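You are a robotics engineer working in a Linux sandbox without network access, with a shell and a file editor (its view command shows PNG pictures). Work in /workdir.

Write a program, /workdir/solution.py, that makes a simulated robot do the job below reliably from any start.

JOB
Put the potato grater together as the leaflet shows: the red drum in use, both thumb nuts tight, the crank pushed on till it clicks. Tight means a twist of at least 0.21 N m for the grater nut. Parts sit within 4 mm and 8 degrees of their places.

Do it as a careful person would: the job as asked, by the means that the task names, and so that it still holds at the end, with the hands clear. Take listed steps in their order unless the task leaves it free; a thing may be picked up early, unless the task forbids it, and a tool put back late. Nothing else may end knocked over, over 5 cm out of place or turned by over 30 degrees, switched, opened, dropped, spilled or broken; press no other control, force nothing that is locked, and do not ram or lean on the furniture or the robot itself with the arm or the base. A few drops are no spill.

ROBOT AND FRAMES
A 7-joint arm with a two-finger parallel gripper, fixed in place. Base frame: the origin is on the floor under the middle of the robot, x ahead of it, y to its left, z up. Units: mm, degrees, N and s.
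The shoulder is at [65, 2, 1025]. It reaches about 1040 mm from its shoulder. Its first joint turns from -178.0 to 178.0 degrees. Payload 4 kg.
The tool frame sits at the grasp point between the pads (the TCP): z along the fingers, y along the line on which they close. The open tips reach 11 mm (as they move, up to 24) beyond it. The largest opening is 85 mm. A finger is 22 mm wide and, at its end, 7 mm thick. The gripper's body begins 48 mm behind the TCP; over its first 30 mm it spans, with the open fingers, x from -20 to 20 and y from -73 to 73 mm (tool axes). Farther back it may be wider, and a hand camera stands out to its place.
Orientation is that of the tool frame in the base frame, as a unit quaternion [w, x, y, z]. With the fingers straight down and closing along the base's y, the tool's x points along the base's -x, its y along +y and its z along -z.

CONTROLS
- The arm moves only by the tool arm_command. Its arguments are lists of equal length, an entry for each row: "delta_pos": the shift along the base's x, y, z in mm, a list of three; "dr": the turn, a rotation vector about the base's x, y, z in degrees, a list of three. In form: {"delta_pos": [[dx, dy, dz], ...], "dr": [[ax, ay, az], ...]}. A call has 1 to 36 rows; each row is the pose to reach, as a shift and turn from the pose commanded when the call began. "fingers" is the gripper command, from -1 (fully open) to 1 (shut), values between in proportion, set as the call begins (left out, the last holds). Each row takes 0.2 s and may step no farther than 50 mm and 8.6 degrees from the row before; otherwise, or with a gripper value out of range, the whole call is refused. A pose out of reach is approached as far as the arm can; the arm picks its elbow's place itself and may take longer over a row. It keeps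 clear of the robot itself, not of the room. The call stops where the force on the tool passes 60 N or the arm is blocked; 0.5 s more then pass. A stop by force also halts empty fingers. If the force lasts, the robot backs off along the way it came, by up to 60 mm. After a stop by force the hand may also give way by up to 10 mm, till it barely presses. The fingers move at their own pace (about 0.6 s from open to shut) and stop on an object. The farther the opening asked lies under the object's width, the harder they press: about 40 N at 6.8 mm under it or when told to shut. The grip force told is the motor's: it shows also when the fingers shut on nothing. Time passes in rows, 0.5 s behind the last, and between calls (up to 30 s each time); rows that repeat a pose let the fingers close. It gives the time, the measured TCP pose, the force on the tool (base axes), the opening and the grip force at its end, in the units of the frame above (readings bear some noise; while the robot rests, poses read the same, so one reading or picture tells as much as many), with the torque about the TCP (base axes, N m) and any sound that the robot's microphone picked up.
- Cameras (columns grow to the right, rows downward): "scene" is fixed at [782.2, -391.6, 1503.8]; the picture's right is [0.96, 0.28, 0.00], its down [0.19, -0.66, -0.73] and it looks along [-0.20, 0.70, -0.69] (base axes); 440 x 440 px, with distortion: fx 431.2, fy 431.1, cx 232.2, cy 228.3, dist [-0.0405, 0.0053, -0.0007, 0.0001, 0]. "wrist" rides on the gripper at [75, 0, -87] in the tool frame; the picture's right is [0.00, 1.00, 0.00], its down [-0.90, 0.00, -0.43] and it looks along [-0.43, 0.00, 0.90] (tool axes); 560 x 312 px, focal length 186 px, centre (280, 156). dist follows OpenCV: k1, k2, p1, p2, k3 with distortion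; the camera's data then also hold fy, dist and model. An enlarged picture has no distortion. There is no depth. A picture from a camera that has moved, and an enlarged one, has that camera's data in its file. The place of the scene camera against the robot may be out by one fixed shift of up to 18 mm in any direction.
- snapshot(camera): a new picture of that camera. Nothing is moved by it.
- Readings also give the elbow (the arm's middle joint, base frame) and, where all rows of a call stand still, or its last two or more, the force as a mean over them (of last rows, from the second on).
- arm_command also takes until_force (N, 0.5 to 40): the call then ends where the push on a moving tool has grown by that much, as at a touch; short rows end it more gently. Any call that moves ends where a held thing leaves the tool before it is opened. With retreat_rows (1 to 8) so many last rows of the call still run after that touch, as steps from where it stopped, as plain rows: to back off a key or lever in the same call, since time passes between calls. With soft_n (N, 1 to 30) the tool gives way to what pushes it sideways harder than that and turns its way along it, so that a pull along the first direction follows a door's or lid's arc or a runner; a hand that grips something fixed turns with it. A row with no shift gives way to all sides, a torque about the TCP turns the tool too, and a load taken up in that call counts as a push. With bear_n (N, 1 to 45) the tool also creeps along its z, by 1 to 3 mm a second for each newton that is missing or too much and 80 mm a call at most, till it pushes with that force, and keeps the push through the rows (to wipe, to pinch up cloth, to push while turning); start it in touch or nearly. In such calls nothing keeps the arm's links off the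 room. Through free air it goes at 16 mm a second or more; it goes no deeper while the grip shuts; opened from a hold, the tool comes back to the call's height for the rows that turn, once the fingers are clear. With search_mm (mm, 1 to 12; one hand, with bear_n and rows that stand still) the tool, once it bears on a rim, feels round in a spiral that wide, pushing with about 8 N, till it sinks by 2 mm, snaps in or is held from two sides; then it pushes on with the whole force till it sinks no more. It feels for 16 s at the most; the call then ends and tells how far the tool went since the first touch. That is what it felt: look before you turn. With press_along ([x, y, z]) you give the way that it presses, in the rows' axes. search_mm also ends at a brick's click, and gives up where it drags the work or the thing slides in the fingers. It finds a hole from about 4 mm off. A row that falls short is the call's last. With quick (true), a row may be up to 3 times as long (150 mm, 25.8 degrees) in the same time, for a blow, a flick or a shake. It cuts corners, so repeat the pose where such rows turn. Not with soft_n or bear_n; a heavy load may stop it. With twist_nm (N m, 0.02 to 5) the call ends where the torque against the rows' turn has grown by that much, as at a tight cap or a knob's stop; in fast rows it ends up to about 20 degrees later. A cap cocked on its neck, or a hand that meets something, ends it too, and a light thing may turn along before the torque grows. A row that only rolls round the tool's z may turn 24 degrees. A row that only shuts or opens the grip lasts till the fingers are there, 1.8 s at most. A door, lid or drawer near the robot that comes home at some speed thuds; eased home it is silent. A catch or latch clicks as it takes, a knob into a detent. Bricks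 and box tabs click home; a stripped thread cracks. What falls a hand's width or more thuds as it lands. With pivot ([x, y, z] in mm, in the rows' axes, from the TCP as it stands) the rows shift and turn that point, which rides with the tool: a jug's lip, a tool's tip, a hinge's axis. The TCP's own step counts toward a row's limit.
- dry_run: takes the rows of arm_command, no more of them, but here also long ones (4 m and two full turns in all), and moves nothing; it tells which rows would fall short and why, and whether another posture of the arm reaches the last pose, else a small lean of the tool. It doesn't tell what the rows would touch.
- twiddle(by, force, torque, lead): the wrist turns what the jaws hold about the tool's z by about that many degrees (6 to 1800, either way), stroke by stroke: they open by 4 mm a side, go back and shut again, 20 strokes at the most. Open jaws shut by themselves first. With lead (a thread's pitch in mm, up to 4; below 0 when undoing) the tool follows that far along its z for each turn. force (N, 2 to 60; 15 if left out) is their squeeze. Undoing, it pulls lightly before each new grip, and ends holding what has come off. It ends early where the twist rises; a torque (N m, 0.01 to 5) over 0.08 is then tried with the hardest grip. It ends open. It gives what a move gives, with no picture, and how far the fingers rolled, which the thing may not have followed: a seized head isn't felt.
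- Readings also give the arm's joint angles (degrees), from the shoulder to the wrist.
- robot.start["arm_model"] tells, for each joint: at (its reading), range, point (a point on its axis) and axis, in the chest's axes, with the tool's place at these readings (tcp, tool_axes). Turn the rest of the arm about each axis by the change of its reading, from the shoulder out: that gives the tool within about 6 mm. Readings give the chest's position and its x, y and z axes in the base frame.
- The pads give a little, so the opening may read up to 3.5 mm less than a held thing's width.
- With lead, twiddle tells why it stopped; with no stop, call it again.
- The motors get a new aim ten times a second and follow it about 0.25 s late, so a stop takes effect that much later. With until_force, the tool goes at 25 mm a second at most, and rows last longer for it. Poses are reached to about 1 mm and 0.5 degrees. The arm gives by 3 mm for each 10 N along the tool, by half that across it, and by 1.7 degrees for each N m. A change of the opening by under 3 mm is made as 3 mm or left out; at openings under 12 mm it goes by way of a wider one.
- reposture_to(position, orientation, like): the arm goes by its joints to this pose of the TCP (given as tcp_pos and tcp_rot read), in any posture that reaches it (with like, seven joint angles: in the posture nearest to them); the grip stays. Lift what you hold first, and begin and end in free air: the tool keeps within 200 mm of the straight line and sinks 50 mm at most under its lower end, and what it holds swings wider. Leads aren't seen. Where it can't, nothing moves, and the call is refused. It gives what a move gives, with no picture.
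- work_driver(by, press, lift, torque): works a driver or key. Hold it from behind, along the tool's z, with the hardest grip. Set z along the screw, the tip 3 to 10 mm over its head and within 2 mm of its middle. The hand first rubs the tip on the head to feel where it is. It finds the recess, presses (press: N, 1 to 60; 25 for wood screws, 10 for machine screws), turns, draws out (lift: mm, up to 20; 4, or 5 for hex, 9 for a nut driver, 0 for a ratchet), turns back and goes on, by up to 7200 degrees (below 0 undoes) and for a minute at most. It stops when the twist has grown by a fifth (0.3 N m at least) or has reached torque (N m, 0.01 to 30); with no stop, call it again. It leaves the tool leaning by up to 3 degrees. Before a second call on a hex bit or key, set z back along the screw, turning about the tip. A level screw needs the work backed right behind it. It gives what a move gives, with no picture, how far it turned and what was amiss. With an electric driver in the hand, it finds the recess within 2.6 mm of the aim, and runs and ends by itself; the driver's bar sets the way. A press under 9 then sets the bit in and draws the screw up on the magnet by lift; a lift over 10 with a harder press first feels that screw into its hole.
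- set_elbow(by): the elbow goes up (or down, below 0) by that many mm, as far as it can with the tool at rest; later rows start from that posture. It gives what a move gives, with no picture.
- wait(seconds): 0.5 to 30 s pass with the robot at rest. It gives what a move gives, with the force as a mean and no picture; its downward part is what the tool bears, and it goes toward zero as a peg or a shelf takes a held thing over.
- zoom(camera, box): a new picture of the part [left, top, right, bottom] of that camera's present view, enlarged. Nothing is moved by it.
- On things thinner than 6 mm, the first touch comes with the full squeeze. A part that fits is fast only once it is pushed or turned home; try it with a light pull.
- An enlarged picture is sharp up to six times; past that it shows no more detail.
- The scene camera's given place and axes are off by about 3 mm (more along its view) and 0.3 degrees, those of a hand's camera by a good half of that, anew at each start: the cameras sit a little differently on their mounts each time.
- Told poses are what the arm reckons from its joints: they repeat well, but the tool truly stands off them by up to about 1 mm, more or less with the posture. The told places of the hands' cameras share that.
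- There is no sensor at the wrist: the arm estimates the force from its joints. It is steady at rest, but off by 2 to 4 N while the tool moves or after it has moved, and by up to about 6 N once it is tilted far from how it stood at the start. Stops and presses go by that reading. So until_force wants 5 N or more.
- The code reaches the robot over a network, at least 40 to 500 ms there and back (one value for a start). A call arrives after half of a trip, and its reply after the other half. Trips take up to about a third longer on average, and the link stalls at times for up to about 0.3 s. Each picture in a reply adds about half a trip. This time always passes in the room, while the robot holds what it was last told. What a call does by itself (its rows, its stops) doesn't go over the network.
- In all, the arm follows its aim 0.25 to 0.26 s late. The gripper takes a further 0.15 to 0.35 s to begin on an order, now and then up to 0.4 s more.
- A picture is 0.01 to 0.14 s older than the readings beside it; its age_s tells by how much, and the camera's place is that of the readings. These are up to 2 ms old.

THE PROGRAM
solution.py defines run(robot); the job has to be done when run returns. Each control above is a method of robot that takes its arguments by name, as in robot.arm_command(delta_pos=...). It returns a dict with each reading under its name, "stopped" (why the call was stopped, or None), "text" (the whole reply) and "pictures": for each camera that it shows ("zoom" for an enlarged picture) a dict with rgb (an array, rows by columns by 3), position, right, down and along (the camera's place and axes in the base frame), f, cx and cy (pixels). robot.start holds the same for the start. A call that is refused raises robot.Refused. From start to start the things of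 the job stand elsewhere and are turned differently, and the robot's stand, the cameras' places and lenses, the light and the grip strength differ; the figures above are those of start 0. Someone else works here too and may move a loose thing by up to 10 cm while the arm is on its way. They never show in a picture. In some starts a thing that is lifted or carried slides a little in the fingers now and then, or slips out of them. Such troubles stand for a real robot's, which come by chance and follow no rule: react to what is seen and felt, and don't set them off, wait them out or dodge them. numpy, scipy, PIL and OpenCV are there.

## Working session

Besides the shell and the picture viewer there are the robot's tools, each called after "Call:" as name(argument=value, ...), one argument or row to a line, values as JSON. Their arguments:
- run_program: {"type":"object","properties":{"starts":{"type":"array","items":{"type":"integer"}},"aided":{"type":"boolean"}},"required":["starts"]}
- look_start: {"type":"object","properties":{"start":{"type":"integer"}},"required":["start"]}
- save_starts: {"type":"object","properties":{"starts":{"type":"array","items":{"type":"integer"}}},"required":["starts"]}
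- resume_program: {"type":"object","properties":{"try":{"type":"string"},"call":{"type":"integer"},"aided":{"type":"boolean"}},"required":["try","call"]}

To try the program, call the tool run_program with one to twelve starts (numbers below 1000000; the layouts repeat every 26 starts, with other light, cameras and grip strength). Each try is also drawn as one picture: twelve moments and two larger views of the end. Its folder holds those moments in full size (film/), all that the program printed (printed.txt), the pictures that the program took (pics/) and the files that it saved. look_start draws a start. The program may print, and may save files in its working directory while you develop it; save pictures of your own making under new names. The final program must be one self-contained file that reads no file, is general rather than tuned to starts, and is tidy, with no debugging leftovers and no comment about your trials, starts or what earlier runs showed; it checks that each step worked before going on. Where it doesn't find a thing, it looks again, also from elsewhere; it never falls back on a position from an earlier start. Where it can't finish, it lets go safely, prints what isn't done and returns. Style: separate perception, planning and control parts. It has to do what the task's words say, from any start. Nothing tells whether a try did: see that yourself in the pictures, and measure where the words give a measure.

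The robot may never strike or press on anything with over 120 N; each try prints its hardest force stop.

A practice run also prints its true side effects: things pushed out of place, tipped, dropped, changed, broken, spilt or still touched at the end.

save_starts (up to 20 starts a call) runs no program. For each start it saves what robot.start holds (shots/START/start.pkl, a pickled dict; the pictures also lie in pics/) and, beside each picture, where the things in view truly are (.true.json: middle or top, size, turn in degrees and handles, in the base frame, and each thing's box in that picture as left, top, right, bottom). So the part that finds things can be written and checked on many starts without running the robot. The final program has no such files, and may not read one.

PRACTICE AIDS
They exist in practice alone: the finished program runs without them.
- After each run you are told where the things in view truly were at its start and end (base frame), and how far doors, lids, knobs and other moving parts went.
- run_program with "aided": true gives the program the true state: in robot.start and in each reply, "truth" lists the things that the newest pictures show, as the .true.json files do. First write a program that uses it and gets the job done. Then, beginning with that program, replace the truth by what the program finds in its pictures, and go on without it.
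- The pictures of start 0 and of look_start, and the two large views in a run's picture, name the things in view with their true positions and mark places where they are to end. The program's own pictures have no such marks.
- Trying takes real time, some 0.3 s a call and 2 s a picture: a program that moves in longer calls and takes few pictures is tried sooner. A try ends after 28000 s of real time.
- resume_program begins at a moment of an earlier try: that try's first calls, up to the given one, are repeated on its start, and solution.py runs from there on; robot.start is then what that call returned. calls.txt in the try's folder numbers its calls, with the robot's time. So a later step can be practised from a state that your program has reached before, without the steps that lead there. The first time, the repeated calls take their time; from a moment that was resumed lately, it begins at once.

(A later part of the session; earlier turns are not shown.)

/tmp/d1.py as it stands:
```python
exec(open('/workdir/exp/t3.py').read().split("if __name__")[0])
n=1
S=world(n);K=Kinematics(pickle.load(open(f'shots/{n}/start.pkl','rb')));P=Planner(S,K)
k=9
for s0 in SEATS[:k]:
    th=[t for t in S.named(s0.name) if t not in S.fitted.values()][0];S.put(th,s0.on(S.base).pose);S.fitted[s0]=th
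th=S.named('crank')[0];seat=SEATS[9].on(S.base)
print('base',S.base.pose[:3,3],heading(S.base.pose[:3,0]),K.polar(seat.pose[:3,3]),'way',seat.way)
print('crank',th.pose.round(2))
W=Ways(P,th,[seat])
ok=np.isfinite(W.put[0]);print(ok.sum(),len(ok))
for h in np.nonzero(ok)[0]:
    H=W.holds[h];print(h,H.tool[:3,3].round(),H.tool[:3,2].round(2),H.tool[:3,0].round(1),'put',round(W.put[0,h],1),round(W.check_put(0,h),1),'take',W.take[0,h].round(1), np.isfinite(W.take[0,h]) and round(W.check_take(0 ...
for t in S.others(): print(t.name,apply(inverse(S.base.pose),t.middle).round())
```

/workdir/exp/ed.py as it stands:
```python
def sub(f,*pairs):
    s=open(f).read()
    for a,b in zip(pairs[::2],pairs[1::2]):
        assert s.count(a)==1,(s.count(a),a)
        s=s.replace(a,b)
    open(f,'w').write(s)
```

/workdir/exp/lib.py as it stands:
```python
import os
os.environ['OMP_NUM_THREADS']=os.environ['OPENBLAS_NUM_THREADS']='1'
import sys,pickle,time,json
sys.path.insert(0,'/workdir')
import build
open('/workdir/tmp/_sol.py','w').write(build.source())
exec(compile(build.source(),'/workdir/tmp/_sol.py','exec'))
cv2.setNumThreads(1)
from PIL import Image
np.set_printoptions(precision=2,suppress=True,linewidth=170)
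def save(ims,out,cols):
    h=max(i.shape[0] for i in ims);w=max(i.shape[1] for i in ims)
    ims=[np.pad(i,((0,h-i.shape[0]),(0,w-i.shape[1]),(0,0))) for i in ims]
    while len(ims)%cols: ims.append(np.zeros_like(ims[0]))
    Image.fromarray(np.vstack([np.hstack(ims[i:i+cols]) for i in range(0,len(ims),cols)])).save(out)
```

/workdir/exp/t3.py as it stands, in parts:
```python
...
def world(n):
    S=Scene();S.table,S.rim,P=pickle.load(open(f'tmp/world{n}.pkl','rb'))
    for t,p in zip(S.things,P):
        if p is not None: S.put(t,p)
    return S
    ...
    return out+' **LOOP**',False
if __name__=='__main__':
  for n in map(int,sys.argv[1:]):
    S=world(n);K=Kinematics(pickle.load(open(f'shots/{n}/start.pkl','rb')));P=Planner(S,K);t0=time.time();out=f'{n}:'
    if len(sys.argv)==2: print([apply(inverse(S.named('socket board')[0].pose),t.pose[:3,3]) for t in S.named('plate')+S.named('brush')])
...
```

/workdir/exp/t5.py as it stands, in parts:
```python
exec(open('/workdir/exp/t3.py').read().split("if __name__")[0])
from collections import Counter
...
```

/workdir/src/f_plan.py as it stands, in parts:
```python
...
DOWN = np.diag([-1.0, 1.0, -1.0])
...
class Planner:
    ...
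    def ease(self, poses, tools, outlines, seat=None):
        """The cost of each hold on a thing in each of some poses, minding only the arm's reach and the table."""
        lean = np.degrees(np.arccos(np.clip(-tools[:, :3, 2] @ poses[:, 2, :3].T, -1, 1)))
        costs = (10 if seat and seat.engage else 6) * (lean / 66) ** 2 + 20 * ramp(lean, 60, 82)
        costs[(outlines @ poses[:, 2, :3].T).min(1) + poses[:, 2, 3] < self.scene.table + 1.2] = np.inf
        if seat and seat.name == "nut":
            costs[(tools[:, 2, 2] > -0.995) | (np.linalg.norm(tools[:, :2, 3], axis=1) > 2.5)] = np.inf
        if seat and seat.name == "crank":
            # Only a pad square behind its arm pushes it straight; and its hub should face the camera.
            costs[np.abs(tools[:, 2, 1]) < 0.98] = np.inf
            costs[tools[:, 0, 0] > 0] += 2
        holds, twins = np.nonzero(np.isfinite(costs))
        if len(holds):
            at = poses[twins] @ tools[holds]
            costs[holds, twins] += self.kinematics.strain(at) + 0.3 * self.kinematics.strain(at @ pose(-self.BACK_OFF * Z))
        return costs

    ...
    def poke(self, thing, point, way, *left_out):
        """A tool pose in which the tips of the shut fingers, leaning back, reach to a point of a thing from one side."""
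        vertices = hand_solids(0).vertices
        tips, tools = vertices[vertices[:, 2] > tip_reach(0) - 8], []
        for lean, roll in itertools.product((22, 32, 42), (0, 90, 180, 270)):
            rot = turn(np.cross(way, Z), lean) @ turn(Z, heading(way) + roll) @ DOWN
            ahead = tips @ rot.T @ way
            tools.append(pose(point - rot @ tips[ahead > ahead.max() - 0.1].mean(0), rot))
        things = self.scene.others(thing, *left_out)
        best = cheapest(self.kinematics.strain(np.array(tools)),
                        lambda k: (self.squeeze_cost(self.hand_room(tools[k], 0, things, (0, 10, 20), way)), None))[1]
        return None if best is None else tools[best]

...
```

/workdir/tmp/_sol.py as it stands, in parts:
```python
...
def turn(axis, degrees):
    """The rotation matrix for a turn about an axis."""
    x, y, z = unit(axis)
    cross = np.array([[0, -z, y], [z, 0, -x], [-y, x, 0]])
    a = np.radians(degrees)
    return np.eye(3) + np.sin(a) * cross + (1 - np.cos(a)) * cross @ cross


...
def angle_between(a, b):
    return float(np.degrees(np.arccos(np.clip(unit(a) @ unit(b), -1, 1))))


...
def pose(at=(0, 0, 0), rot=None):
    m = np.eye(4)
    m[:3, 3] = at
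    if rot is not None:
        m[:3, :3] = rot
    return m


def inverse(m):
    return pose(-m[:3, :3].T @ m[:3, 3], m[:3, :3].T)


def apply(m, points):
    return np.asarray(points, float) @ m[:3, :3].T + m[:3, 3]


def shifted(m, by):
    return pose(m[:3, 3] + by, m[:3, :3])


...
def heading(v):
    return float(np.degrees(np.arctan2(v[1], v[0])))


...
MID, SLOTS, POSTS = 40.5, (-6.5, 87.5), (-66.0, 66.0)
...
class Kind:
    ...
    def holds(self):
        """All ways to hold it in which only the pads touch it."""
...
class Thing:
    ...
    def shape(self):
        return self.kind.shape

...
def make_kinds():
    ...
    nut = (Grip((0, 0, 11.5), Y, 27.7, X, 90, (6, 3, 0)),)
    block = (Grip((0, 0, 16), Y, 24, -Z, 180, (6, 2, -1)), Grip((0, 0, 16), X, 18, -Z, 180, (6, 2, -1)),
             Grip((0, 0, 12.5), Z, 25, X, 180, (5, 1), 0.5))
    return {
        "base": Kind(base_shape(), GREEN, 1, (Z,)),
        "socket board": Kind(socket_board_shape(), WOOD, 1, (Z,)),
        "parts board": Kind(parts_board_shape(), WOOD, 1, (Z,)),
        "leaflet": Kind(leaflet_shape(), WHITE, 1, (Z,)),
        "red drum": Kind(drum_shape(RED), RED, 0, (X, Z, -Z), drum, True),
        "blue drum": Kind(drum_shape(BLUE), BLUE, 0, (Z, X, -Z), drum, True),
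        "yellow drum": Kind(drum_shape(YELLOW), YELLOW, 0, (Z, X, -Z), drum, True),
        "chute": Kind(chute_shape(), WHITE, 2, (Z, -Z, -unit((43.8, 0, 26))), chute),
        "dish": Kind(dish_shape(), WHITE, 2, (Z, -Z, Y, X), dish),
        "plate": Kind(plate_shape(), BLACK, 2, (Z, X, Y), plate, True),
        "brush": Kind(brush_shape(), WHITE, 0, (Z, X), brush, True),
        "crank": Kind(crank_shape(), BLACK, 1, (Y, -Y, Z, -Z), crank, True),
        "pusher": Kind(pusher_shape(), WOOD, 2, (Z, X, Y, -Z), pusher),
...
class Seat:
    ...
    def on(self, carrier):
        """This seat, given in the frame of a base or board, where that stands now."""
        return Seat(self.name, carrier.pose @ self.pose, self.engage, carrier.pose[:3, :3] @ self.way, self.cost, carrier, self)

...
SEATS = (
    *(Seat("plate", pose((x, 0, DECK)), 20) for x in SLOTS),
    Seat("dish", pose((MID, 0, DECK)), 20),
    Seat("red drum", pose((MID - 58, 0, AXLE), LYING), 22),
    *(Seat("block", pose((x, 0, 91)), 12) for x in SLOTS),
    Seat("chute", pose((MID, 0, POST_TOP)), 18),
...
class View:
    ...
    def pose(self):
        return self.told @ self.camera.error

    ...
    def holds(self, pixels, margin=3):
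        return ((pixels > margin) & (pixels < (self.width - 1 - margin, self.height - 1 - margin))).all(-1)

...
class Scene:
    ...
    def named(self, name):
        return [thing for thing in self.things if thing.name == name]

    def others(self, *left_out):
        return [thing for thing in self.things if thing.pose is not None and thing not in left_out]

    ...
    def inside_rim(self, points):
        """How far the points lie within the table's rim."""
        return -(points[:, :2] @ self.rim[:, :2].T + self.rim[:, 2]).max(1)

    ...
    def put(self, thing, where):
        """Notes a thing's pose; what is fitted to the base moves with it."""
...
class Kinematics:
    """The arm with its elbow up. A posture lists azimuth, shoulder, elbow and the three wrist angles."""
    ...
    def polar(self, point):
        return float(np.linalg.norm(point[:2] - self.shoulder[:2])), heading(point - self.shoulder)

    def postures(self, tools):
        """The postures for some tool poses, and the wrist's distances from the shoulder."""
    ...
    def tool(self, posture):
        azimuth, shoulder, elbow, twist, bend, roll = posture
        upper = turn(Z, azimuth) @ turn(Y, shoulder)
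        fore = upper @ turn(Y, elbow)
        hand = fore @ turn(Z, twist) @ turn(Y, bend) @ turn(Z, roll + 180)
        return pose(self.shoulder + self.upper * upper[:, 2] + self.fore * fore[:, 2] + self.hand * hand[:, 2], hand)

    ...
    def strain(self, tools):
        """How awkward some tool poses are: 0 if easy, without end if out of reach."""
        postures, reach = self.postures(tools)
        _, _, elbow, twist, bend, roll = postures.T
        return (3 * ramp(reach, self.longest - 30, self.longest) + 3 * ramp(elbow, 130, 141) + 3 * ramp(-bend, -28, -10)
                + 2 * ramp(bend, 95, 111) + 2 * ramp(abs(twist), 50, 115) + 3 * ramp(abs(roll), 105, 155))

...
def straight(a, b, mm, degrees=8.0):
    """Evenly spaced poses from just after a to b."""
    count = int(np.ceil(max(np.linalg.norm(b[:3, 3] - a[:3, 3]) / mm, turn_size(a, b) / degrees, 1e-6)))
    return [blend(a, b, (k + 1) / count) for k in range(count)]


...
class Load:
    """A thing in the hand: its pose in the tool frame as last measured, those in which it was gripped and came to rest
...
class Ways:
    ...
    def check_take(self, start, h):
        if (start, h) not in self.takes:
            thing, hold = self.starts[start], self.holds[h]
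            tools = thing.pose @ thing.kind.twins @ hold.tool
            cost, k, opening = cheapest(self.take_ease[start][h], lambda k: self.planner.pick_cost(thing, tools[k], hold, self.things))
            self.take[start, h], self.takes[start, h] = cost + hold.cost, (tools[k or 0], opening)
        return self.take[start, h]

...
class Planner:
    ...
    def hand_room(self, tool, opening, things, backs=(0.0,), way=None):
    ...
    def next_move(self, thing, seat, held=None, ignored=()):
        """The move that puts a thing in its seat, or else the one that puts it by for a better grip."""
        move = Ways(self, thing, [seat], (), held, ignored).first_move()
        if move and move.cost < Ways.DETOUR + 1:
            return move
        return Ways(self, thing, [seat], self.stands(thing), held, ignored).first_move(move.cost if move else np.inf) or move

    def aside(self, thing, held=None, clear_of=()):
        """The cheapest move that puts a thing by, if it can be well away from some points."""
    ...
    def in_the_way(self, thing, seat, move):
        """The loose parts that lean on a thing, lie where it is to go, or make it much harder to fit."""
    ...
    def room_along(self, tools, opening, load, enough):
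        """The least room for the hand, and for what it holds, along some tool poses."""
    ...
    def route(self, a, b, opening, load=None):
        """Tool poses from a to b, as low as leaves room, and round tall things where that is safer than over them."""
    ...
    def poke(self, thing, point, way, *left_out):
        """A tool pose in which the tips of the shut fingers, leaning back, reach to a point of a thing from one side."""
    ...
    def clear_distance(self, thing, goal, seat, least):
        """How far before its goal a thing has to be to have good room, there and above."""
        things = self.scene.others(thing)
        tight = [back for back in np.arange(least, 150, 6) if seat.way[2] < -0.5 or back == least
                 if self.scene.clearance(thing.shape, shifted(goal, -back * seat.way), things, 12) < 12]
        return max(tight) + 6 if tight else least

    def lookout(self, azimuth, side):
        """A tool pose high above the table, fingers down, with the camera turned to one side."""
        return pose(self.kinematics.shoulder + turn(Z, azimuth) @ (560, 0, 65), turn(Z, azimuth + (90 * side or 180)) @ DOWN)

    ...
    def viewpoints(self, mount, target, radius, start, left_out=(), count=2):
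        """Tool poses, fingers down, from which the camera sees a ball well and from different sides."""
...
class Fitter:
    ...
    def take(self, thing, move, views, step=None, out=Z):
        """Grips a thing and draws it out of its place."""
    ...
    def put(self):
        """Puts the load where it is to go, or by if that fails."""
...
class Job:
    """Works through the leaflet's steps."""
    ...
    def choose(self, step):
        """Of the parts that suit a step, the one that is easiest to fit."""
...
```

```bash
cd /workdir && export OMP_NUM_THREADS=1 && cat >> /tmp/d1.py <<'EOF'
print('----')
goals,_=P.goals(th.kind,seat)
for h in range(len(W.holds)):
  if np.isfinite(W.put[0,h]) and np.isfinite(W.take[0,h]) and np.isfinite(W.check_take(0,h)):
    H=W.holds[h];print(h,H.tool[:3,3].round(),H.tool[:3,2].round(2),H.tool[:3,0].round(1))
    for a,g in zip(range(-90,91,15),goals):
        T=g@H.tool;lean=angle_between(T[:3,2],-Z)
        if lean<62:
            po,re=K.postures(T[None])
            print('    ',a,'lean',round(lean),'strain',K.strain(T[None]).round(1),po[0].round(),'room',[round(P.hand_room(T,H.width+8,[o],(0,12,25,45)),1) for o in S.named('chute')+S.named('nut')+S.named('block')[1:]+[S.base]])
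EOF
python3 /tmp/d1.py 2>&1 | sed -n '/----/,$p' | cut -c1-170 | head -70
```

```text
----
```

```bash
cd /workdir && export OMP_NUM_THREADS=1 && sed -i 's/if np.isfinite(W.put\[0,h\]) and np.isfinite(W.take\[0,h\]) and np.isfinite(W.check_take(0,h)):/if h in (0,1,100,106,107):/' /tmp/d1.py && python3 /tmp/d1.py 2>&1 | sed -n '/----/,$p' | cut -c1-170 | head -70
```

```text
----
0 [21. 17. 17.] [ 0.26 -0.97  0.  ] [1.  0.3 0. ]
     15 lean 60 strain [inf] [-86.  74. 162. 109.  63. -64.] room [2.7, 7.0, 7.0, 7.0, 7.0]
     30 lean 45 strain [inf] [-67.  52. 165. 124.  58. -45.] room [2.7, 7.0, 2.8, 7.0, 7.0]
     45 lean 30 strain [inf] [-44.  26. 159. 124.  32.  -7.] room [6.9, 7.0, 2.7, 6.2, 7.0]
     60 lean 15 strain [inf] [-25.  16. 148.  62.  12.  76.] room [0.5, 7.0, 7.0, 3.6, 7.0]
     75 lean 0 strain [3.] [-13.  17. 136.   0.  27. 149.] room [-10.4, 7.0, 7.0, -1.5, 7.0]
     90 lean 15 strain [inf] [ -6.  25. 123.  -8.  46. 162.] room [-11.2, 7.0, 7.0, -2.7, 7.0]
1 [20. 22. 17.] [ 0.26 -0.97  0.  ] [1.  0.3 0. ]
     15 lean 60 strain [inf] [-87.  73. 162. 108.  61. -64.] room [2.8, 7.0, 7.0, 7.0, 7.0]
     30 lean 45 strain [inf] [-69.  50. 165. 122.  56. -44.] room [2.9, 7.0, 2.8, 7.0, 7.0]
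     45 lean 30 strain [inf] [-45.  24. 159. 121.  31.  -5.] room [7.0, 7.0, 3.8, 7.0, 7.0]
     60 lean 15 strain [inf] [-25.  14. 147.  56.  13.  82.] room [1.0, 7.0, 7.0, 4.7, 7.0]
     75 lean 0 strain [2.9] [-13.  17. 135.   0.  28. 149.] room [-10.4, 7.0, 7.0, -0.5, 7.0]
     90 lean 15 strain [inf] [ -6.  24. 123.  -8.  47. 162.] room [-9.1, 7.0, 7.0, 0.7, 7.0]
100 [26. 17. 17.] [-0. -1.  0.] [ 1. -0.  0.]
     30 lean 60 strain [inf] [-88.  73. 162. 108.  61. -63.] room [2.6, 7.0, 7.0, 7.0, 7.0]
     45 lean 45 strain [inf] [-69.  50. 165. 121.  56. -44.] room [3.5, 7.0, 2.8, 7.0, 7.0]
     60 lean 30 strain [inf] [-45.  24. 159. 120.  31.  -4.] room [7.0, 7.0, 4.5, 7.0, 7.0]
     75 lean 15 strain [inf] [-26.  14. 147.  54.  13.  84.] room [1.9, 7.0, 7.0, 5.6, 7.0]
     90 lean 0 strain [2.9] [-13.  16. 135.   0.  29. 148.] room [-9.5, 7.0, 7.0, 0.9, 7.0]
106 [26. 17. 17.] [-0. -1.  0.] [-1.  0.  0.]
     30 lean 60 strain [inf] [-88.  73. 162. 108.  61. 117.] room [2.6, 7.0, 7.0, 7.0, 7.0]
     45 lean 45 strain [inf] [-69.  50. 165. 121.  56. 136.] room [3.5, 7.0, 2.8, 7.0, 7.0]
     60 lean 30 strain [inf] [-45.  24. 159. 120.  31. 176.] room [7.0, 7.0, 4.5, 7.0, 7.0]
     75 lean 15 strain [inf] [-26.  14. 147.  54.  13. -96.] room [1.9, 7.0, 7.0, 5.6, 7.0]
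     90 lean 0 strain [0.7] [-13.  16. 135.   0.  29. -32.] room [-9.5, 7.0, 7.0, 0.9, 7.0]
107 [26. 22. 17.] [-0. -1.  0.] [-1.  0.  0.]
     30 lean 60 strain [inf] [-90.  72. 162. 106.  59. 117.] room [2.9, 7.0, 7.0, 7.0, 7.0]
     45 lean 45 strain [inf] [-71.  49. 165. 120.  54. 137.] room [5.5, 7.0, 4.2, 7.0, 7.0]
     60 lean 30 strain [inf] [-46.  22. 158. 116.  30. 179.] room [7.0, 7.0, 6.6, 7.0, 7.0]
     75 lean 15 strain [inf] [-26.  13. 147.  49.  14. -92.] room [3.1, 7.0, 7.0, 6.7, 7.0]
     90 lean 0 strain [0.6] [-13.  15. 135.   0.  30. -32.] room [-6.8, 7.0, 7.0, 5.1, 7.0]
```

```bash
cd /workdir && cat src/b_models.py && grep -h "PLAN crank\|INSERT crank\|SETBACK.*crank" runs/01[568]_*/log.txt | cut -c1-200 | head -60
```

```text
# ======================================================================================
# Models of the parts and of the hand
# ======================================================================================

TABLE, WOOD, GREEN, BLACK, WHITE, RED, BLUE, YELLOW, BRASS, BROWN, STEEL = range(11)

# The grater base: origin under its middle, x towards the crank.
DECK, SLOT_TOP, SOCKET_TOP, POST_TOP, STUD_TOP, AXLE = 14.0, 34.0, 37.0, 117.0, 135.0, 85.5
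MID, SLOTS, POSTS = 40.5, (-6.5, 87.5), (-66.0, 66.0)
BRUSH_SOCKET, BLUE_SOCKET, YELLOW_SOCKET = (-91.5, 0.0), (-67.5, 50.0), (-67.5, -50.0)
BOARD_TOP = 10.0
SPARE_SLOTS, SPARE_SOCKETS, SPARE_BRUSH_SOCKET = (30.0, 90.0), ((-40.0, 120.0), (69.5, 120.0)), (40.0, 20.0)
CRADLE = (-40.0, -130.0, 38.0)


def base_shape():
    s = Shape(3.0)
    s.box((-109.2, 109.2), (-81.6, 81.6), (0, DECK), GREEN, bevel=1.8)
    for x in SLOTS:
        s.box((x - 8.45, x + 8.45), (-32.45, 32.45), (DECK, SLOT_TOP), GREEN)
        s.hole(oblong(5.7, 29.8, SLOT_TOP, (x, 0)))
    for y in POSTS:
        s.rod(7, (DECK, POST_TOP), STEEL, (MID, y), sides=20)
        s.lathe([(3, POST_TOP), (3, STUD_TOP - 1), (2.1, STUD_TOP)], STEEL, (MID, y), sides=12)
    for at, outer, inner in ((BRUSH_SOCKET, 12, 6.4), (BLUE_SOCKET, 11, 5.3), (YELLOW_SOCKET, 11, 5.3)):
        s.rod(outer, (DECK, SOCKET_TOP), GREEN, at, sides=24)
        s.hole(circle(inner, SOCKET_TOP, at, sides=16))
    return s.finish()


def socket_board_shape():
    s = Shape(3.5)
    s.box((-120, 120), (-165, 165), (0, BOARD_TOP), WOOD, bevel=0.8)
    for x in SPARE_SLOTS:
        s.box((x - 9.7, x + 9.7), (-144, -76), (BOARD_TOP, 24), WOOD)
        s.hole(oblong(6.2, 30.4, 24, (x, -110)))
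    for at, outer, inner in ((SPARE_BRUSH_SOCKET, 12.3, 8.2), (SPARE_SOCKETS[0], 11.2, 5.6), (SPARE_SOCKETS[1], 11.2, 5.6)):
        s.rod(outer, (BOARD_TOP, 34), WOOD, at, sides=20)
        s.hole(circle(inner, 34, at, sides=16))
    return s.finish()


def parts_board_shape():
    s = Shape(3.5)
    s.box((-120, 120), (-165, 165), (0, BOARD_TOP), WOOD, bevel=0.8)
    for y in (-150.5, -109.5):
        s.box((-74, -6), (y - 3, y + 3), (BOARD_TOP, 15), WOOD)
    return s.finish()


def leaflet_shape():
    s = Shape(9.0)
    sheet = pose((0, -95, 0), turn(X, 60))
    s.solid(apply(sheet, list(itertools.product((-210, 210), (5, 308), (-3, 0)))), WHITE)
    s.solid(apply(sheet, list(itertools.product((63, 155), (18, 84), (0, 0.5)))), GREEN)
    for top in (101, 277):
        s.mark(apply(sheet, [(-201, top, 0), (201, top, 0), (201, top - 88, 0), (-201, top - 88, 0)]), sheet[:3, 2])
    s.box((-205, 205), (-90, 96), (0, 2), WHITE, edges=False)
    return s.finish()


def plate_shape():
    s = Shape()
    s.box((-4, 4), (-28, 28), (0, 66.3), BLACK)
    for side in (-1, 1):
        prong = ((28, 66.3), (22, 89), (8, 89), (5.5, 85.5), (5.5, 66.3))
        s.solid([(x, side * y, z) for x in (-4, 4) for y, z in prong], BLACK)
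    return s.finish()


def dish_shape():
    s = Shape()
    rings = [oblong(35 - inset, 50 - inset, z, corner=7.2 - inset)
             for inset, z in ((0, 29.7), (2.6, 29.7), (1, 0), (3.6, 0))]
    for k in range(len(rings[0])):
        s.solid([ring[j] for ring in rings for j in (k - 1, k)], WHITE, edges=False)
    s.solid(np.vstack([rings[2], rings[2] + 2.5 * Z]), WHITE, edges=False)
    s.shell(np.vstack([rings[0], rings[2]]))
    s.mark(rings[1])
    return s.finish()


def drum_shape(colour):
    s = Shape()
    s.lathe([(4, 0), (5, 1), (5, 22)], STEEL, sides=16)
    s.rod(27.2, (22, 29.5), colour, sides=40)
    s.rod(26.8, (29.5, 86.5), STEEL, sides=20, edges=False)
    s.rod(27.2, (86.5, 94), colour, sides=40)
    s.rod(5, (94, 122), STEEL, sides=16)
    s.lathe([(3.5, 122), (3.5, 135), (2.7, 136)], STEEL, sides=16)
    return s.finish()


def block_shape():
    s = Shape(1.0)
    s.box((-9, 9), (-12, 12), (12, 25), BRASS, bevel=0.4)
    s.box((-4.75, 4.75), (-4.75, 4.75), (0.1, 12), BRASS)
    for side in (-1, 1):
        cheek = ((9, 0), (9, 12), (4.75, 12), (4.75, 1.9), (6.2, 0))
        s.solid([(side * x, y, z) for y in (-12, 12) for x, z in cheek], BRASS)
    s.mark([(-9, 12, 12), (-9, -12, 12)], -X)
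    s.mark([(9, 12, 12), (9, -12, 12)], X)
    return s.finish()


def chute_shape():
    s = Shape()
    for side in (-1, 1):
        s.box((side * 28.2, side * 30), (-24, 24), (0, 48), WHITE)
        s.box((-28.2, 28.2), (side * 22.2, side * 24), (0, 48), WHITE)
        s.box((side * 30, side * 56), (-12, 12), (0, 4.2), WHITE)
        s.box((-14, 14), (side * 24, side * 80), (0, 4.2), WHITE)
        s.mark(circle(3.95, 4.2, (0, side * 66), sides=16))
    return s.finish()


def nut_shape():
    s = Shape(1.0)
    s.rod(7.9, (0, 5.2), BRASS, sides=20)
    s.lathe([(13.85, 5.2), (13.85, 17.2), (13.1, 18)], BLACK)
    s.mark(circle(3.3, 18, sides=16))
    s.mark(circle(6.3, 18, sides=20))
    s.mark(circle(3.3, 0, sides=16), -Z)
    return s.finish()


def crank_shape():
    s = Shape(1.5)
    s.rod(11, (0, 20), BLACK)
    s.mark(circle(3.75, 0, sides=16), -Z)
    s.box((0, 59.6), (-6.5, 6.5), (14.7, 20), BLACK, bevel=0.8)
    s.lathe([(7.5, 20), (11, 24), (11, 54), (7.5, 58)], WOOD, (52, 0))
    return s.finish()


def pusher_shape():
    s = Shape()
    s.box((-26.1, 26.1), (-20, 20), (0, 46), WOOD)
    s.box((-29.8, 29.8), (-24, 24), (46, 51.5), WOOD, bevel=0.8)
    s.rod(10.9, (51.5, 62.6), WOOD)
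    s.lathe([(12.9, 62.6), (14.3, 63.2), (14.85, 64.5), (14.85, 73), (14.2, 74.4), (12.5, 75.3)], WOOD)
    return s.finish()


def brush_shape():
    s = Shape(1.5)
    s.lathe([(5, 0), (5.95, 1), (5.95, 90.5)], BROWN, sides=16)
    s.lathe([(11, 90.5), (11, 118.5), (8.8, 120.5)], WHITE, sides=24)
    return s.finish()


def tip_reach(opening):
    """How far the finger tips stand beyond the TCP."""
    return float(np.sqrt(57.5 ** 2 - (opening / 2 - 5.7) ** 2) - 33)


@functools.lru_cache(maxsize=None)
def hand_solids(opening, whole=True):
    """The gripper in the tool frame, pads first; whole adds the camera and the wrist."""
    s = Solids()
    half, tip = opening / 2, tip_reach(opening)
    swing = 0.8 * (1 - opening / 85) - 0.13
    knuckle = np.array([30.6 + 31.8 * np.cos(swing), -83.5 + 31.8 * np.sin(swing)])
    root, pivot = np.array([13.2, -77.5]), np.array([half + 7.5, tip - 44.5])
    ring = circle(6.5, 0, sides=8)[:, :2]

    def slabs(half_x, outline):
        for side in (-1, 1):
            s.solid([(x, side * y, z) for x in (-half_x, half_x) for y, z in outline])

    slabs(11, list(itertools.product((half, half + 7.3), (tip - 37.5, tip))))
    slabs(7.5, list(itertools.product((half + 7, half + 14.5), (tip - 40, tip - 5))))
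    follower = np.array([(1, -45), (7.5, -37), (15, -36), (30, -45), (32.5, -51)]) + (half, tip)
    slabs(15, np.vstack([follower, knuckle + ring, root + ring, [(30.6, -90)]]))
    slabs(19.5, np.vstack([root + ring, root + 0.7 * (pivot - root) + ring]))
    slabs(19.5, [(0, -48), (17, -48), (27, -58), (43, -83), (38, -101), (0, -101)])
    if whole:
        s.rod(39, (-260, -99), sides=12)
        s.rod(55, (-360, -260), sides=12)
        s.box((-54, -30), (-18, 18), (-120, -82))
        camera = ((66, -91), (87, -81), (99, -104), (77, -114), (37, -125), (37, -112))
        s.solid([(x, y, z) for y in (-24, 24) for x, z in camera])
        s.box((35, 80), (-46, 46), (-165, -134))
    return s.finish()
[573 1324s] PLAN crank ('crank', 8.7, 'open', 40, 'w', 22, 'tcp', array([52. , 17.3, 39. ]), 'lean', 0, 0)
[580 1337s] SETBACK the crank slipped out
[594 1356s] PLAN crank ('crank', 8.6, 'open', 40, 'w', 22, 'tcp', array([52. , 17.3, 39. ]), 'lean', 0, 0)
[609 1387s] INSERT crank short -3.3
[696 1489s] PLAN crank ('crank', 7.5, 'open', 40, 'w', 22, 'tcp', array([ 52. , -17.3,  39. ]), 'lean', 0, 0)
[703 1503s] PLAN crank ('crank', 5.3, 'open', 22.0, 'w', 22.0, 'tcp', array([ 52.1, -40.1,  26.2]), 'lean', False, 35)
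[704 1506s] SETBACK the crank slipped out
[816 1654s] SETBACK the crank is not to be seen
[824 1665s] PLAN crank None
[824 1665s] SETBACK there is no way to take the crank
[929 1793s] SETBACK the crank is not to be seen
[937 1804s] PLAN crank None
[937 1804s] SETBACK there is no way to take the crank
[990 1870s] PLAN crank ('spot', 11.4, 'open', 40, 'w', 22, 'tcp', array([52. , 14.9, 30.4]), 'lean', 37, 30)
[998 1887s] SETBACK the crank slipped out
[523 1207s] PLAN crank ('crank', 3.7, 'open', 23.3, 'w', 5.3, 'tcp', array([26. , 17.4, 17.4]), 'lean', 0, 30)
[531 1224s] SETBACK the crank slipped out
[544 1242s] PLAN crank ('crank', 3.7, 'open', 23.3, 'w', 5.3, 'tcp', array([31.8, 21.7, 17.4]), 'lean', 15, 15)
[559 1269s] INSERT crank short -3.4
[615 1335s] PLAN crank None
[615 1335s] SETBACK there is no way to take the crank
[673 1406s] PLAN crank ('crank', 5.4, 'open', 40, 'w', 22, 'tcp', array([ 52. , -17.3,  39. ]), 'lean', 16, 0)
[680 1419s] PLAN crank ('crank', 1.5, 'open', 22.0, 'w', 22.0, 'tcp', array([ 52. , -12.7,  38.1]), 'lean', False, 14)
[688 1433s] SETBACK the crank slipped out
[793 1556s] SETBACK the crank is not to be seen
[883 1657s] SETBACK the crank is not to be seen
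[974 1757s] SETBACK the crank is not to be seen
[1064 1863s] SETBACK the crank is not to be seen
[1122 1930s] PLAN crank None
[1122 1930s] SETBACK there is no way to take the crank
[1130 1939s] PLAN crank None
[1130 1939s] SETBACK there is no way to take the crank
[1138 1948s] PLAN crank None
[1138 1948s] SETBACK there is no way to take the crank
[1146 1958s] PLAN crank None
[1146 1958s] SETBACK there is no way to take the crank
[1148 1962s] SETBACK there is no way to take the crank
[460 1108s] PLAN crank ('crank', 5.5, 'open', 40, 'w', 22, 'tcp', array([52. , 17.3, 39. ]), 'lean', 0, 0)
[477 1140s] INSERT crank short -2.2
[515 1098s] PLAN crank None
[549 1159s] PLAN crank ('crank', 5.4, 'open', 40, 'w', 22, 'tcp', array([52. , 17.3, 39. ]), 'lean', 0, 0)
[566 1188s] INSERT crank short -1.9
[460 1055s] PLAN crank ('crank', 4.6, 'open', 23.3, 'w', 5.3, 'tcp', array([31.8, 21.7, 17.4]), 'lean', 15, 15)
[475 1081s] INSERT crank short -3.0
[460 1132s] PLAN crank ('crank', 3.8, 'open', 23.3, 'w', 5.3, 'tcp', array([26. , 22.4, 17.4]), 'lean', 0, 30)
[476 1162s] INSERT crank short -2.7
[508 1106s] PLAN crank None
[540 1166s] PLAN crank ('crank', 5.6, 'open', 40, 'w', 22, 'tcp', array([52. , 17.3, 39. ]), 'lean', 0, 0)
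[544 1174s] SETBACK the crank has been moved
[559 1193s] PLAN crank ('crank', 5.5, 'open', 40, 'w', 22, 'tcp', array([52. , 17.3, 39. ]), 'lean', 0, 0)
[578 1239s] INSERT crank short 1.3
[589 1254s] SETBACK the crank does not go in
[594 1258s] SETBACK the crank has slid in the fingers
[596 1261s] PLAN crank ('crank', 1.1, 'open', 22.1, 'w', 22.1, 'tcp', array([52. , 17.6, 33.5]), 'lean', False, 6)
[634 1288s] PLAN crank ('spot', 0.0, 'open', 22.1, 'w', 22.1, 'tcp', array([51.9, 21.2, 35.5]), 'lean', False, 5)
[649 1313s] PLAN crank ('crank', 5.2, 'open', 40, 'w', 22, 'tcp', array([52. , 17.3, 39. ]), 'lean', 0, 0)
[666 1341s] INSERT crank short -3.2
[455 996s] PLAN crank ('crank', 3.7, 'open', 23.3, 'w', 5.3, 'tcp', array([26. , 22.4, 17.4]), 'lean', 0, 15)
[471 1022s] INSERT crank short -3.3
[510 1168s] PLAN crank ('crank', 3.7, 'open', 23.3, 'w', 5.3, 'tcp', array([26. , 17.4, 17.4]), 'lean', 0, 30)
```

```bash
cd /workdir && export OMP_NUM_THREADS=1 && cat exp/ed.py && python3 - <<'EOF'
exec(open('exp/ed.py').read())
sub('src/f_plan.py','costs[np.abs(tools[:, 2, 1]) < 0.98] = np.inf\n            costs[tools[:, 0, 0] > 0] += 2','costs[np.abs(tools[:, 2, 1]) < 0.98] += 14\n            costs[tools[:, 0, 0] > 0] += 2')
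sub('src/f_plan.py','# Only a pad square behind its arm pushes it straight; and its hub should face the camera.','# A pad square behind its arm pushes it straightest; and its hub should face the camera.')
EOF
python3 exp/t3.py 1; grep -n "crank\|snap\|heard" runs/018_start*/log.txt | grep "PLAN\|heard\|SETBACK\|INSERT" | cut -c1-250
```

```text
def sub(f,*pairs):
    s=open(f).read()
    for a,b in zip(pairs[::2],pairs[1::2]):
        assert s.count(a)==1,(s.count(a),a)
        s=s.replace(a,b)
    open(f,'w').write(s)
[array([  91.16, -110.04,   11.03]), array([  30.78, -110.52,   10.63]), array([39.31, 18.61,  9.98])]
1: pla(0,0,0) pla(0,0,0) dis(2,0,0) red(2,20,15) blo(4,14,0) blo(4,17,0) chu(1,15,15) nut>spot(11,16,30) nut(1,0,0) nut>spot(14,2,45) nut(0,0,0) cra(24,33,0)[3s] pus(0,1,0) bru(0,1,0) blu(0,0,0) yel(0,0,0) 10s
runs/018_start0/log.txt:484:[508 1106s] PLAN crank None
runs/018_start0/log.txt:517:[540 1166s] PLAN crank ('crank', 5.6, 'open', 40, 'w', 22, 'tcp', array([52. , 17.3, 39. ]), 'lean', 0, 0)
runs/018_start0/log.txt:522:[544 1174s] SETBACK the crank has been moved
runs/018_start0/log.txt:534:[559 1193s] PLAN crank ('crank', 5.5, 'open', 40, 'w', 22, 'tcp', array([52. , 17.3, 39. ]), 'lean', 0, 0)
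runs/018_start0/log.txt:555:[578 1239s] INSERT crank short 1.3
runs/018_start0/log.txt:567:[589 1254s] SETBACK the crank does not go in
runs/018_start0/log.txt:573:[594 1258s] SETBACK the crank has slid in the fingers
runs/018_start0/log.txt:576:[596 1261s] PLAN crank ('crank', 1.1, 'open', 22.1, 'w', 22.1, 'tcp', array([52. , 17.6, 33.5]), 'lean', False, 6)
runs/018_start0/log.txt:595:[634 1288s] PLAN crank ('spot', 0.0, 'open', 22.1, 'w', 22.1, 'tcp', array([51.9, 21.2, 35.5]), 'lean', False, 5)
runs/018_start0/log.txt:610:[649 1313s] PLAN crank ('crank', 5.2, 'open', 40, 'w', 22, 'tcp', array([52. , 17.3, 39. ]), 'lean', 0, 0)
runs/018_start0/log.txt:629:[666 1341s] INSERT crank short -3.2
runs/018_start0/log.txt:632:[669 1344s]   . arm_com 3  [430.1, 391.7, 844.4] F [-0.6, 1.5, -2.4] M [0.01, 0.19, 0.16] w 22.1 q [ 52  42   9  83  -7  55 -90] heard: snap
runs/018_start0/log.txt:751:[784 1520s]   . arm_com 21  [369.1, 569.8, 1010.8] F [1.1, -2.0, -2.2] M [0.48, 0.14, 0.02] w 1.9 q [ 44  34   1  85 -57  52  76] heard: thud|stopped in row 7: the held thing left the tool; the commanded pose is now the me
runs/018_start0/log.txt:755:[787 1525s]   . arm_com 12  [354.3, 577.0, 907.9] F [-0.4, -0.7, 1.2] M [0.15, -0.13, 0.07] w 0.0 q [67 54 10 46 -8 80 93] heard: thud, thud
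runs/018_start10/log.txt:423:[455 996s] PLAN crank ('crank', 3.7, 'open', 23.3, 'w', 5.3, 'tcp', array([26. , 22.4, 17.4]), 'lean', 0, 15)
runs/018_start10/log.txt:441:[471 1022s] INSERT crank short -3.3
runs/018_start10/log.txt:444:[474 1025s]   . arm_com 3  [557.2, -181.5, 841.4] F [4.0, -1.2, 0.4] M [0.34, -0.16, -0.06] w 5.5 q [-20  45 -15  84  29  60  59] heard: snap
runs/018_start11/log.txt:489:[510 1168s] PLAN crank ('crank', 3.7, 'open', 23.3, 'w', 5.3, 'tcp', array([26. , 17.4, 17.4]), 'lean', 0, 30)
runs/018_start11/log.txt:499:[518 1185s] PLAN crank ('crank', 2.8, 'open', 5.5, 'w', 5.5, 'tcp', array([32.6, 24.7, 17. ]), 'lean', False, 29)
runs/018_start11/log.txt:508:[526 1197s] INSERT crank short -3.0
runs/018_start11/log.txt:520:[537 1212s] SETBACK the crank does not go in
runs/018_start11/log.txt:531:[547 1224s] INSERT crank short -2.8
runs/018_start11/log.txt:543:[558 1239s] SETBACK the crank does not go in
runs/018_start11/log.txt:554:[568 1251s] INSERT crank short -2.3
runs/018_start11/log.txt:566:[579 1265s] SETBACK the crank does not go in
runs/018_start11/log.txt:569:[581 1268s] PLAN crank ('spot', 0.3, 'open', 5.5, 'w', 5.5, 'tcp', array([32.6, 24.7, 16.9]), 'lean', False, 14)
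runs/018_start11/log.txt:572:[583 1274s] SETBACK the crank has slid in the fingers
runs/018_start11/log.txt:575:[585 1277s] PLAN crank ('spot', 1.1, 'open', 5.5, 'w', 5.5, 'tcp', array([39.1, 31.5, 17.2]), 'lean', False, 29)
runs/018_start11/log.txt:590:[600 1300s] PLAN crank ('crank', 3.7, 'open', 23.3, 'w', 5.3, 'tcp', array([26. , 22.4, 17.4]), 'lean', 0, 30)
runs/018_start11/log.txt:608:[616 1329s] INSERT crank short -3.0
runs/018_start11/log.txt:612:[620 1334s]   . arm_com 3  [567.0, -252.4, 835.1] F [4.8, -0.7, 5.4] M [-0.38, 0.1, 0.09] w 5.5 q [-18  52  -7  69  30  71  54] heard: snap
runs/018_start12/log.txt:518:[541 1140s] PLAN crank ('crank', 3.8, 'open', 23.3, 'w', 5.3, 'tcp', array([26. , 22.4, 17.4]), 'lean', 0, 30)
runs/018_start12/log.txt:535:[556 1165s] INSERT crank short -2.5
runs/018_start12/log.txt:537:[558 1167s]   . arm_com 2  [422.9, 104.3, 831.7] F [-1.8, -2.3, -0.9] M [-0.01, -0.23, -0.02] w 5.8 q [ -8  37  -4 110 -30  52 -40] heard: snap
runs/018_start6/log.txt:439:[467 1084s] PLAN crank ('crank', 5.7, 'open', 40, 'w', 22, 'tcp', array([52. , 17.3, 39. ]), 'lean', 0, 0)
runs/018_start6/log.txt:459:[485 1117s] INSERT crank short -3.7
runs/018_start6/log.txt:462:[488 1120s]   . arm_com 3  [390.3, 279.9, 843.3] F [-1.7, 1.1, 0.5] M [0.23, 0.21, 0.25] w 22.0 q [ 33  32 -10 105   8  43  79] heard: snap
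runs/018_start7/log.txt:418:[451 1023s] PLAN crank ('crank', 5.5, 'open', 40, 'w', 22, 'tcp', array([52. , 17.3, 39. ]), 'lean', 0, 0)
runs/018_start7/log.txt:436:[467 1046s] INSERT crank short -2.8
runs/018_start7/log.txt:439:[470 1050s]   . arm_com 3  [666.7, 268.1, 843.8] F [2.0, -0.6, -0.2] M [-0.13, 0.01, -0.08] w 22.0 q [ 25  59   5  48  -4  74 -48] heard: snap
runs/018_start8/log.txt:468:[496 1136s] PLAN crank ('crank', 4.1, 'open', 23.3, 'w', 5.3, 'tcp', array([31.8, 21.7, 17.4]), 'lean', 15, 15)
runs/018_start8/log.txt:485:[511 1161s] INSERT crank short -3.0
runs/018_start8/log.txt:487:[513 1164s]   . arm_com 3  [578.4, 204.7, 848.3] F [3.0, -2.4, 1.5] M [0.02, 0.32, -0.23] w 5.5 q [ 17  55  -6  57   2  82 -13] heard: snap
```

```bash
cd /workdir && export OMP_NUM_THREADS=1 && cat > exp/r1.py <<'EOF'
# routes for every planned move on known worlds: room, height, rows, cpu
exec(open('/workdir/exp/t3.py').read().split("if __name__")[0])
def check(P,a,b,op,load,tag):
    t=time.time();way=P.route(a,b,op,load);dt=time.time()-t
    rows=[a]
    for T in way: rows+=straight(rows[-1],T,48,8.4)
    fine=[]
    for p,q in zip(rows,rows[1:]): fine+=straight(p,q,8,3)
    rooms=[P.room_along([T],op,load,40) for T in fine]
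    ends=min(P.room_along([a],op,load,40),P.room_along([b],op,load,40))
    st=P.kinematics.strain(np.array(fine))
    top=max((apply(T@load.within,load.thing.shape.middle)[2] if load else T[2,3]) for T in fine)-P.scene.table
    rim=min(P.scene.inside_rim((T@load.within)[None,:3,3])[0] for T in fine) if load else 0
    bad=min(rooms)<min(ends,12)-2.5 or np.isinf(st).any() or dt>4 or not np.allclose(way[-1],b)
    R.append((tag,min(rooms),ends,top,len(rows),dt,rim,np.isinf(st).sum(),bool(load)))
    if bad: print('  ',tag,f'room {min(rooms):.0f} ends {ends:.0f} at {np.argmin(rooms)}/{len(fine)} top {top:.0f} rows {len(rows)} cpu {dt:.1f} inf {np.isinf(st).sum()} rim {rim:.0f}',flush=True)
R=[]
for n in map(int,sys.argv[1:]):
    S=world(n);K=Kinematics(pickle.load(open(f'shots/{n}/start.pkl','rb')));P=Planner(S,K)
    st=pickle.load(open(sorted(__import__('glob').glob('runs/018_start6/state*.pkl'))[0],'rb'));mount=st['mount']
    here=P.lookout(K.polar(S.base.middle)[1],0);print(n)
    for s0 in SEATS:
        seat=s0.on(S.base);th=Job.choose(type('J',(),dict(scene=S,planner=P)),s0)
        for k in range(5):
            for v in P.viewpoints(mount,th.middle,th.shape.radius,here,[th]):
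                check(P,here,v,85,None,th.name+' view');here=v
            m=P.next_move(th,seat);o=th
            for o_ in P.in_the_way(th,seat,m):
                a=P.aside(o_,clear_of=[th.middle])
                if a: m,o=a,o_;break
            if m is None: break
            pre=m.pick@pose(-45*Z);check(P,here,pre,m.opening,None,o.name+' pick')
            W=inverse(m.hold.tool);load=Load(o,W,[W],m.hold.width,m,None);o.pose=None
            high=P.clear_distance(o,m.goal,m.seat,m.seat.engage+6)
            check(P,shifted(m.pick,38*Z),shifted(m.goal,-high*m.seat.way)@m.hold.tool,m.hold.width,load,o.name+' carry>'+m.seat.name)
            S.put(o,m.goal);here=m.goal@m.hold.tool@pose(-45*Z)
            if m.seat is seat: break
        S.put(th,seat.pose);S.fitted[s0]=th
A=np.array([r[1:] for r in R],float);L=A[:,-1]>0
print('n',len(A),'rows',A[:,3].mean().round(1),'cpu',A[:,4].mean().round(2),A[:,4].max().round(1),'loaded top',np.percentile(A[L,2],[10,50,90,100]).round(),'rim',np.percentile(A[L,5],[0,10,50]).round())
EOF
(python3 exp/r1.py 0 1 2 3 > tmp/r1a.txt 2>&1 & python3 exp/r1.py 6 8 11 12 > tmp/r1b.txt 2>&1; wait); cat tmp/r1a.txt tmp/r1b.txt | cut -c1-200 | head -120
```

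```text
0
1
   crank carry>crank room 9 ends 13 at 115/119 top 211 rows 35 cpu 1.2 inf 2 rim 92
2
   pusher view room 1 ends 4 at 3/41 top 218 rows 11 cpu 0.0 inf 0 rim 0
3
   yellow drum pick room 10 ends 10 at 52/53 top 137 rows 20 cpu 0.1 inf 3 rim 0
n 268 rows 17.5 cpu 0.1 1.2 loaded top [109. 206. 244. 284.] rim [  4.  47. 106.]
6
8
11
   blue drum pick room 19 ends 19 at 68/69 top 144 rows 26 cpu 0.1 inf 9 rim 0
12
n 288 rows 18.7 cpu 0.11 1.2 loaded top [114. 203. 245. 255.] rim [-20.  46.  87.]
```

```bash
cd /workdir && export OMP_NUM_THREADS=1 && cat > /tmp/d2.py <<'EOF'
exec(open('/workdir/exp/t3.py').read().split("if __name__")[0])
for n in range(13):
    S=world(n);K=Kinematics(pickle.load(open(f'shots/{n}/start.pkl','rb')));P=Planner(S,K)
    for s0 in SEATS[:10]:
        th=[t for t in S.named(s0.name) if t not in S.fitted.values()][0];S.put(th,s0.on(S.base).pose);S.fitted[s0]=th
    out=''
    for step in SEATS[4:6]:
        block=S.fitted[step];outward=np.sign(step.pose[0,3]-MID)*S.base.pose[:3,0];seat=step.on(S.base)
        face=apply(seat.pose,block.shape.middle)+block.shape.high[0]*outward
        T=P.poke(block,face,-outward,*S.named('plate'),*S.named('red drum'))
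        if T is None: out+=' None';continue
        R=inverse(S.base.pose)@T
        out+=f' | at{R[:3,3].round()} z{R[:3,2].round(2)} x{R[:3,0].round(1)} '+' '.join(f'{o.name[:3]}{P.hand_room(T,0,[o],(0,),None):.0f}' for o in S.others() if P.hand_room(T,0,[o],(0,),None)<6)
        v=P.viewpoints(pickle.load(open('runs/018_start6/state497.pkl','rb'))['mount'],face,12,T,[block]);out+=f' v{len(v)}'
    print(n,out)
EOF
python3 /tmp/d2.py; ls runs/018_start6/state*; tail -5 runs/018_start6/log.txt | cut -c1-300
```

```text
0  | at[-38.   0. 112.] z[ 0.53 -0.   -0.85] x[-0. -1.  0.] red6 pla4 blo0 v2 None
1  | at[-38.   0. 112.] z[ 0.53 -0.   -0.85] x[-0. -1.  0.] red6 pla4 blo-0 v2 None
2  | at[-38.   0. 112.] z[ 0.53 -0.   -0.85] x[-0. -1.  0.] red6 pla4 blo-0 v2 None
3  | at[-35.   0. 122.] z[ 0.37 -0.   -0.93] x[0.9 0.  0.4] chu5 pla4 blo-0 v2 None
4  | at[-38.  -0. 112.] z[ 0.53  0.   -0.85] x[-0. -1. -0.] red6 pla4 blo0 v2 None
5  | at[-38.  -0. 118.] z[ 0.53  0.   -0.85] x[-0.8  0.  -0.5] pla4 blo0 v2 None
6  | at[-38.   0. 112.] z[ 0.53 -0.   -0.85] x[-0. -1.  0.] red6 pla4 blo-0 v2 None
7  | at[-38.  -0. 118.] z[ 0.53  0.   -0.85] x[-0.8  0.  -0.5] pla4 blo0 v2 None
8  | at[-38.  -0. 112.] z[ 0.53  0.   -0.85] x[-0.  1.  0.] red6 pla4 blo0 v2 None
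9  | at[-38.  -0. 112.] z[ 0.53  0.   -0.85] x[0. 1. 0.] red6 pla4 blo0 v2 None
10  None None
11  None None
12  | at[-35.   0. 122.] z[ 0.37 -0.   -0.93] x[-0.9 -0.  -0.4] chu5 pla4 blo0 v2 None
runs/018_start6/state073.pkl
runs/018_start6/state108.pkl
runs/018_start6/state174.pkl
runs/018_start6/state210.pkl
runs/018_start6/state247.pkl
runs/018_start6/state284.pkl
runs/018_start6/state321.pkl
runs/018_start6/state354.pkl
runs/018_start6/state396.pkl
runs/018_start6/state461.pkl
runs/018_start6/state497.pkl
runs/018_start6/state531.pkl
runs/018_start6/state602.pkl
runs/018_start6/state637.pkl
runs/018_start6/state679.pkl
[677 1441s] DOUBT ['red drum']
[678 1441s] TRUTH 14 worst 5.3 baseoff [ 0.2 -0.8  0.5] plate[-2.9  0.7  0.5]t3 red drum[-2.7  0.8 -0.5]t0 block[-5.1  1.1 -0.5]t3 crank[-2.7  0.6 -0.5]t0
[679 1444s]   . arm_com 5  [466.0, 305.6, 1090.3] F [0.5, -1.9, -1.0] M [0.33, 0.23, 0.09] w 85.2 q [ 28  28 -16  62   8  90  71] 
[679 1444s] STEP 
[679 1444s] real 1888 cpu 115
```

```bash
cd /workdir && export OMP_NUM_THREADS=1 && python3 - <<'EOF'
exec(open('exp/ed.py').read())
sub('src/f_plan.py','''        for lean, roll in itertools.product((22, 32, 42), (0, 90, 180, 270)):
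            rot = turn(np.cross(way, Z), lean) @ turn(Z, heading(way) + roll) @ DOWN
''','''        for lean, aside, roll in itertools.product((13, 22, 32, 42), (0, -20, 20), (0, 90, 180, 270)):
            rot = turn(way, aside) @ turn(np.cross(way, Z), lean) @ turn(Z, heading(way) + roll) @ DOWN
''')
EOF
python3 /tmp/d2.py
```

```text
0  | at[-38.   0. 118.] z[ 0.53 -0.   -0.85] x[-0.8 -0.  -0.5] pla4 blo0 v2 | at[113.   0. 125.] z[-0.22 -0.   -0.97] x[ 1.  -0.  -0.2] chu3 pla5 cra2 blo0 v2
1  | at[-38.   0. 112.] z[ 0.53 -0.   -0.85] x[-0. -1.  0.] red6 pla4 blo-0 v2 | at[113.   0. 125.] z[-0.22 -0.   -0.97] x[ 1.  -0.  -0.2] chu3 pla5 cra2 blo-0 v2
2  | at[-38.   0. 118.] z[ 0.53 -0.   -0.85] x[-0.8 -0.  -0.5] pla4 blo0 v2 | at[113.   0. 125.] z[-0.22 -0.   -0.97] x[ 1.  -0.  -0.2] chu3 pla5 cra2 blo-0 v2
3  | at[-38.   5. 117.] z[ 0.53 -0.29 -0.8 ] x[-0.8 -0.2 -0.5] chu5 pla4 blo-0 v2 | at[113.   0. 125.] z[-0.22 -0.   -0.97] x[ 1.  -0.  -0.2] chu3 pla5 cra2 blo0 v2
4  | at[-38.  -0. 118.] z[ 0.53  0.   -0.85] x[-0.8  0.  -0.5] pla4 blo-0 v2 | at[113.  -0. 125.] z[-0.22  0.   -0.97] x[ 1.   0.  -0.2] chu3 pla5 cra2 blo-0 v2
5  | at[-39.   2. 108.] z[ 0.67 -0.25 -0.7 ] x[ 0.   0.9 -0.3] red3 pla5 blo0 v2 | at[113.  -0. 125.] z[-0.22  0.   -0.97] x[ 1.   0.  -0.2] chu3 pla5 cra2 blo0 v2
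6  | at[-38.   0. 118.] z[ 0.53 -0.   -0.85] x[-0.8 -0.  -0.5] pla4 blo0 v2 | at[113.   0. 125.] z[-0.22 -0.   -0.97] x[ 1.  -0.  -0.2] chu3 pla5 cra2 blo0 v2
7  | at[-38.  -0. 112.] z[ 0.53  0.   -0.85] x[0. 1. 0.] red6 pla4 blo-0 v2 | at[113.  -0. 125.] z[-0.22  0.   -0.97] x[ 1.   0.  -0.2] chu3 pla5 cra2 blo-0 v2
8  | at[-38.  -0. 118.] z[ 0.53  0.   -0.85] x[-0.8  0.  -0.5] pla4 blo0 v2 | at[113.  -0. 125.] z[-0.22  0.   -0.97] x[ 1.   0.  -0.2] chu3 pla5 cra2 blo-0 v2
9  | at[-38.  -0. 118.] z[ 0.53  0.   -0.85] x[-0.8  0.  -0.5] pla4 blo-0 v2 | at[113.  -0. 125.] z[-0.22  0.   -0.97] x[ 1.   0.  -0.2] chu3 pla5 cra2 blo0 v2
10  | at[-35.   6. 121.] z[ 0.37 -0.32 -0.87] x[-0.9 -0.1 -0.4] chu4 pla4 blo-0 v2 | at[113.  -0. 125.] z[-0.22  0.   -0.97] x[ 1.   0.  -0.2] chu3 pla5 cra2 blo-0 v2
11  | at[-35.   6. 121.] z[ 0.37 -0.32 -0.87] x[0.9 0.1 0.4] chu4 pla4 blo0 v2 | at[113.  -0. 125.] z[-0.22  0.   -0.97] x[ 1.   0.  -0.2] chu3 pla5 cra2 blo-0 v2
12  | at[-35.   0. 122.] z[ 0.37 -0.   -0.93] x[-0.9 -0.  -0.4] chu5 pla4 blo0 v2 | at[113.   0. 125.] z[-0.22 -0.   -0.97] x[-1.   0.   0.2] chu3 pla5 cra2 blo0 v2
```

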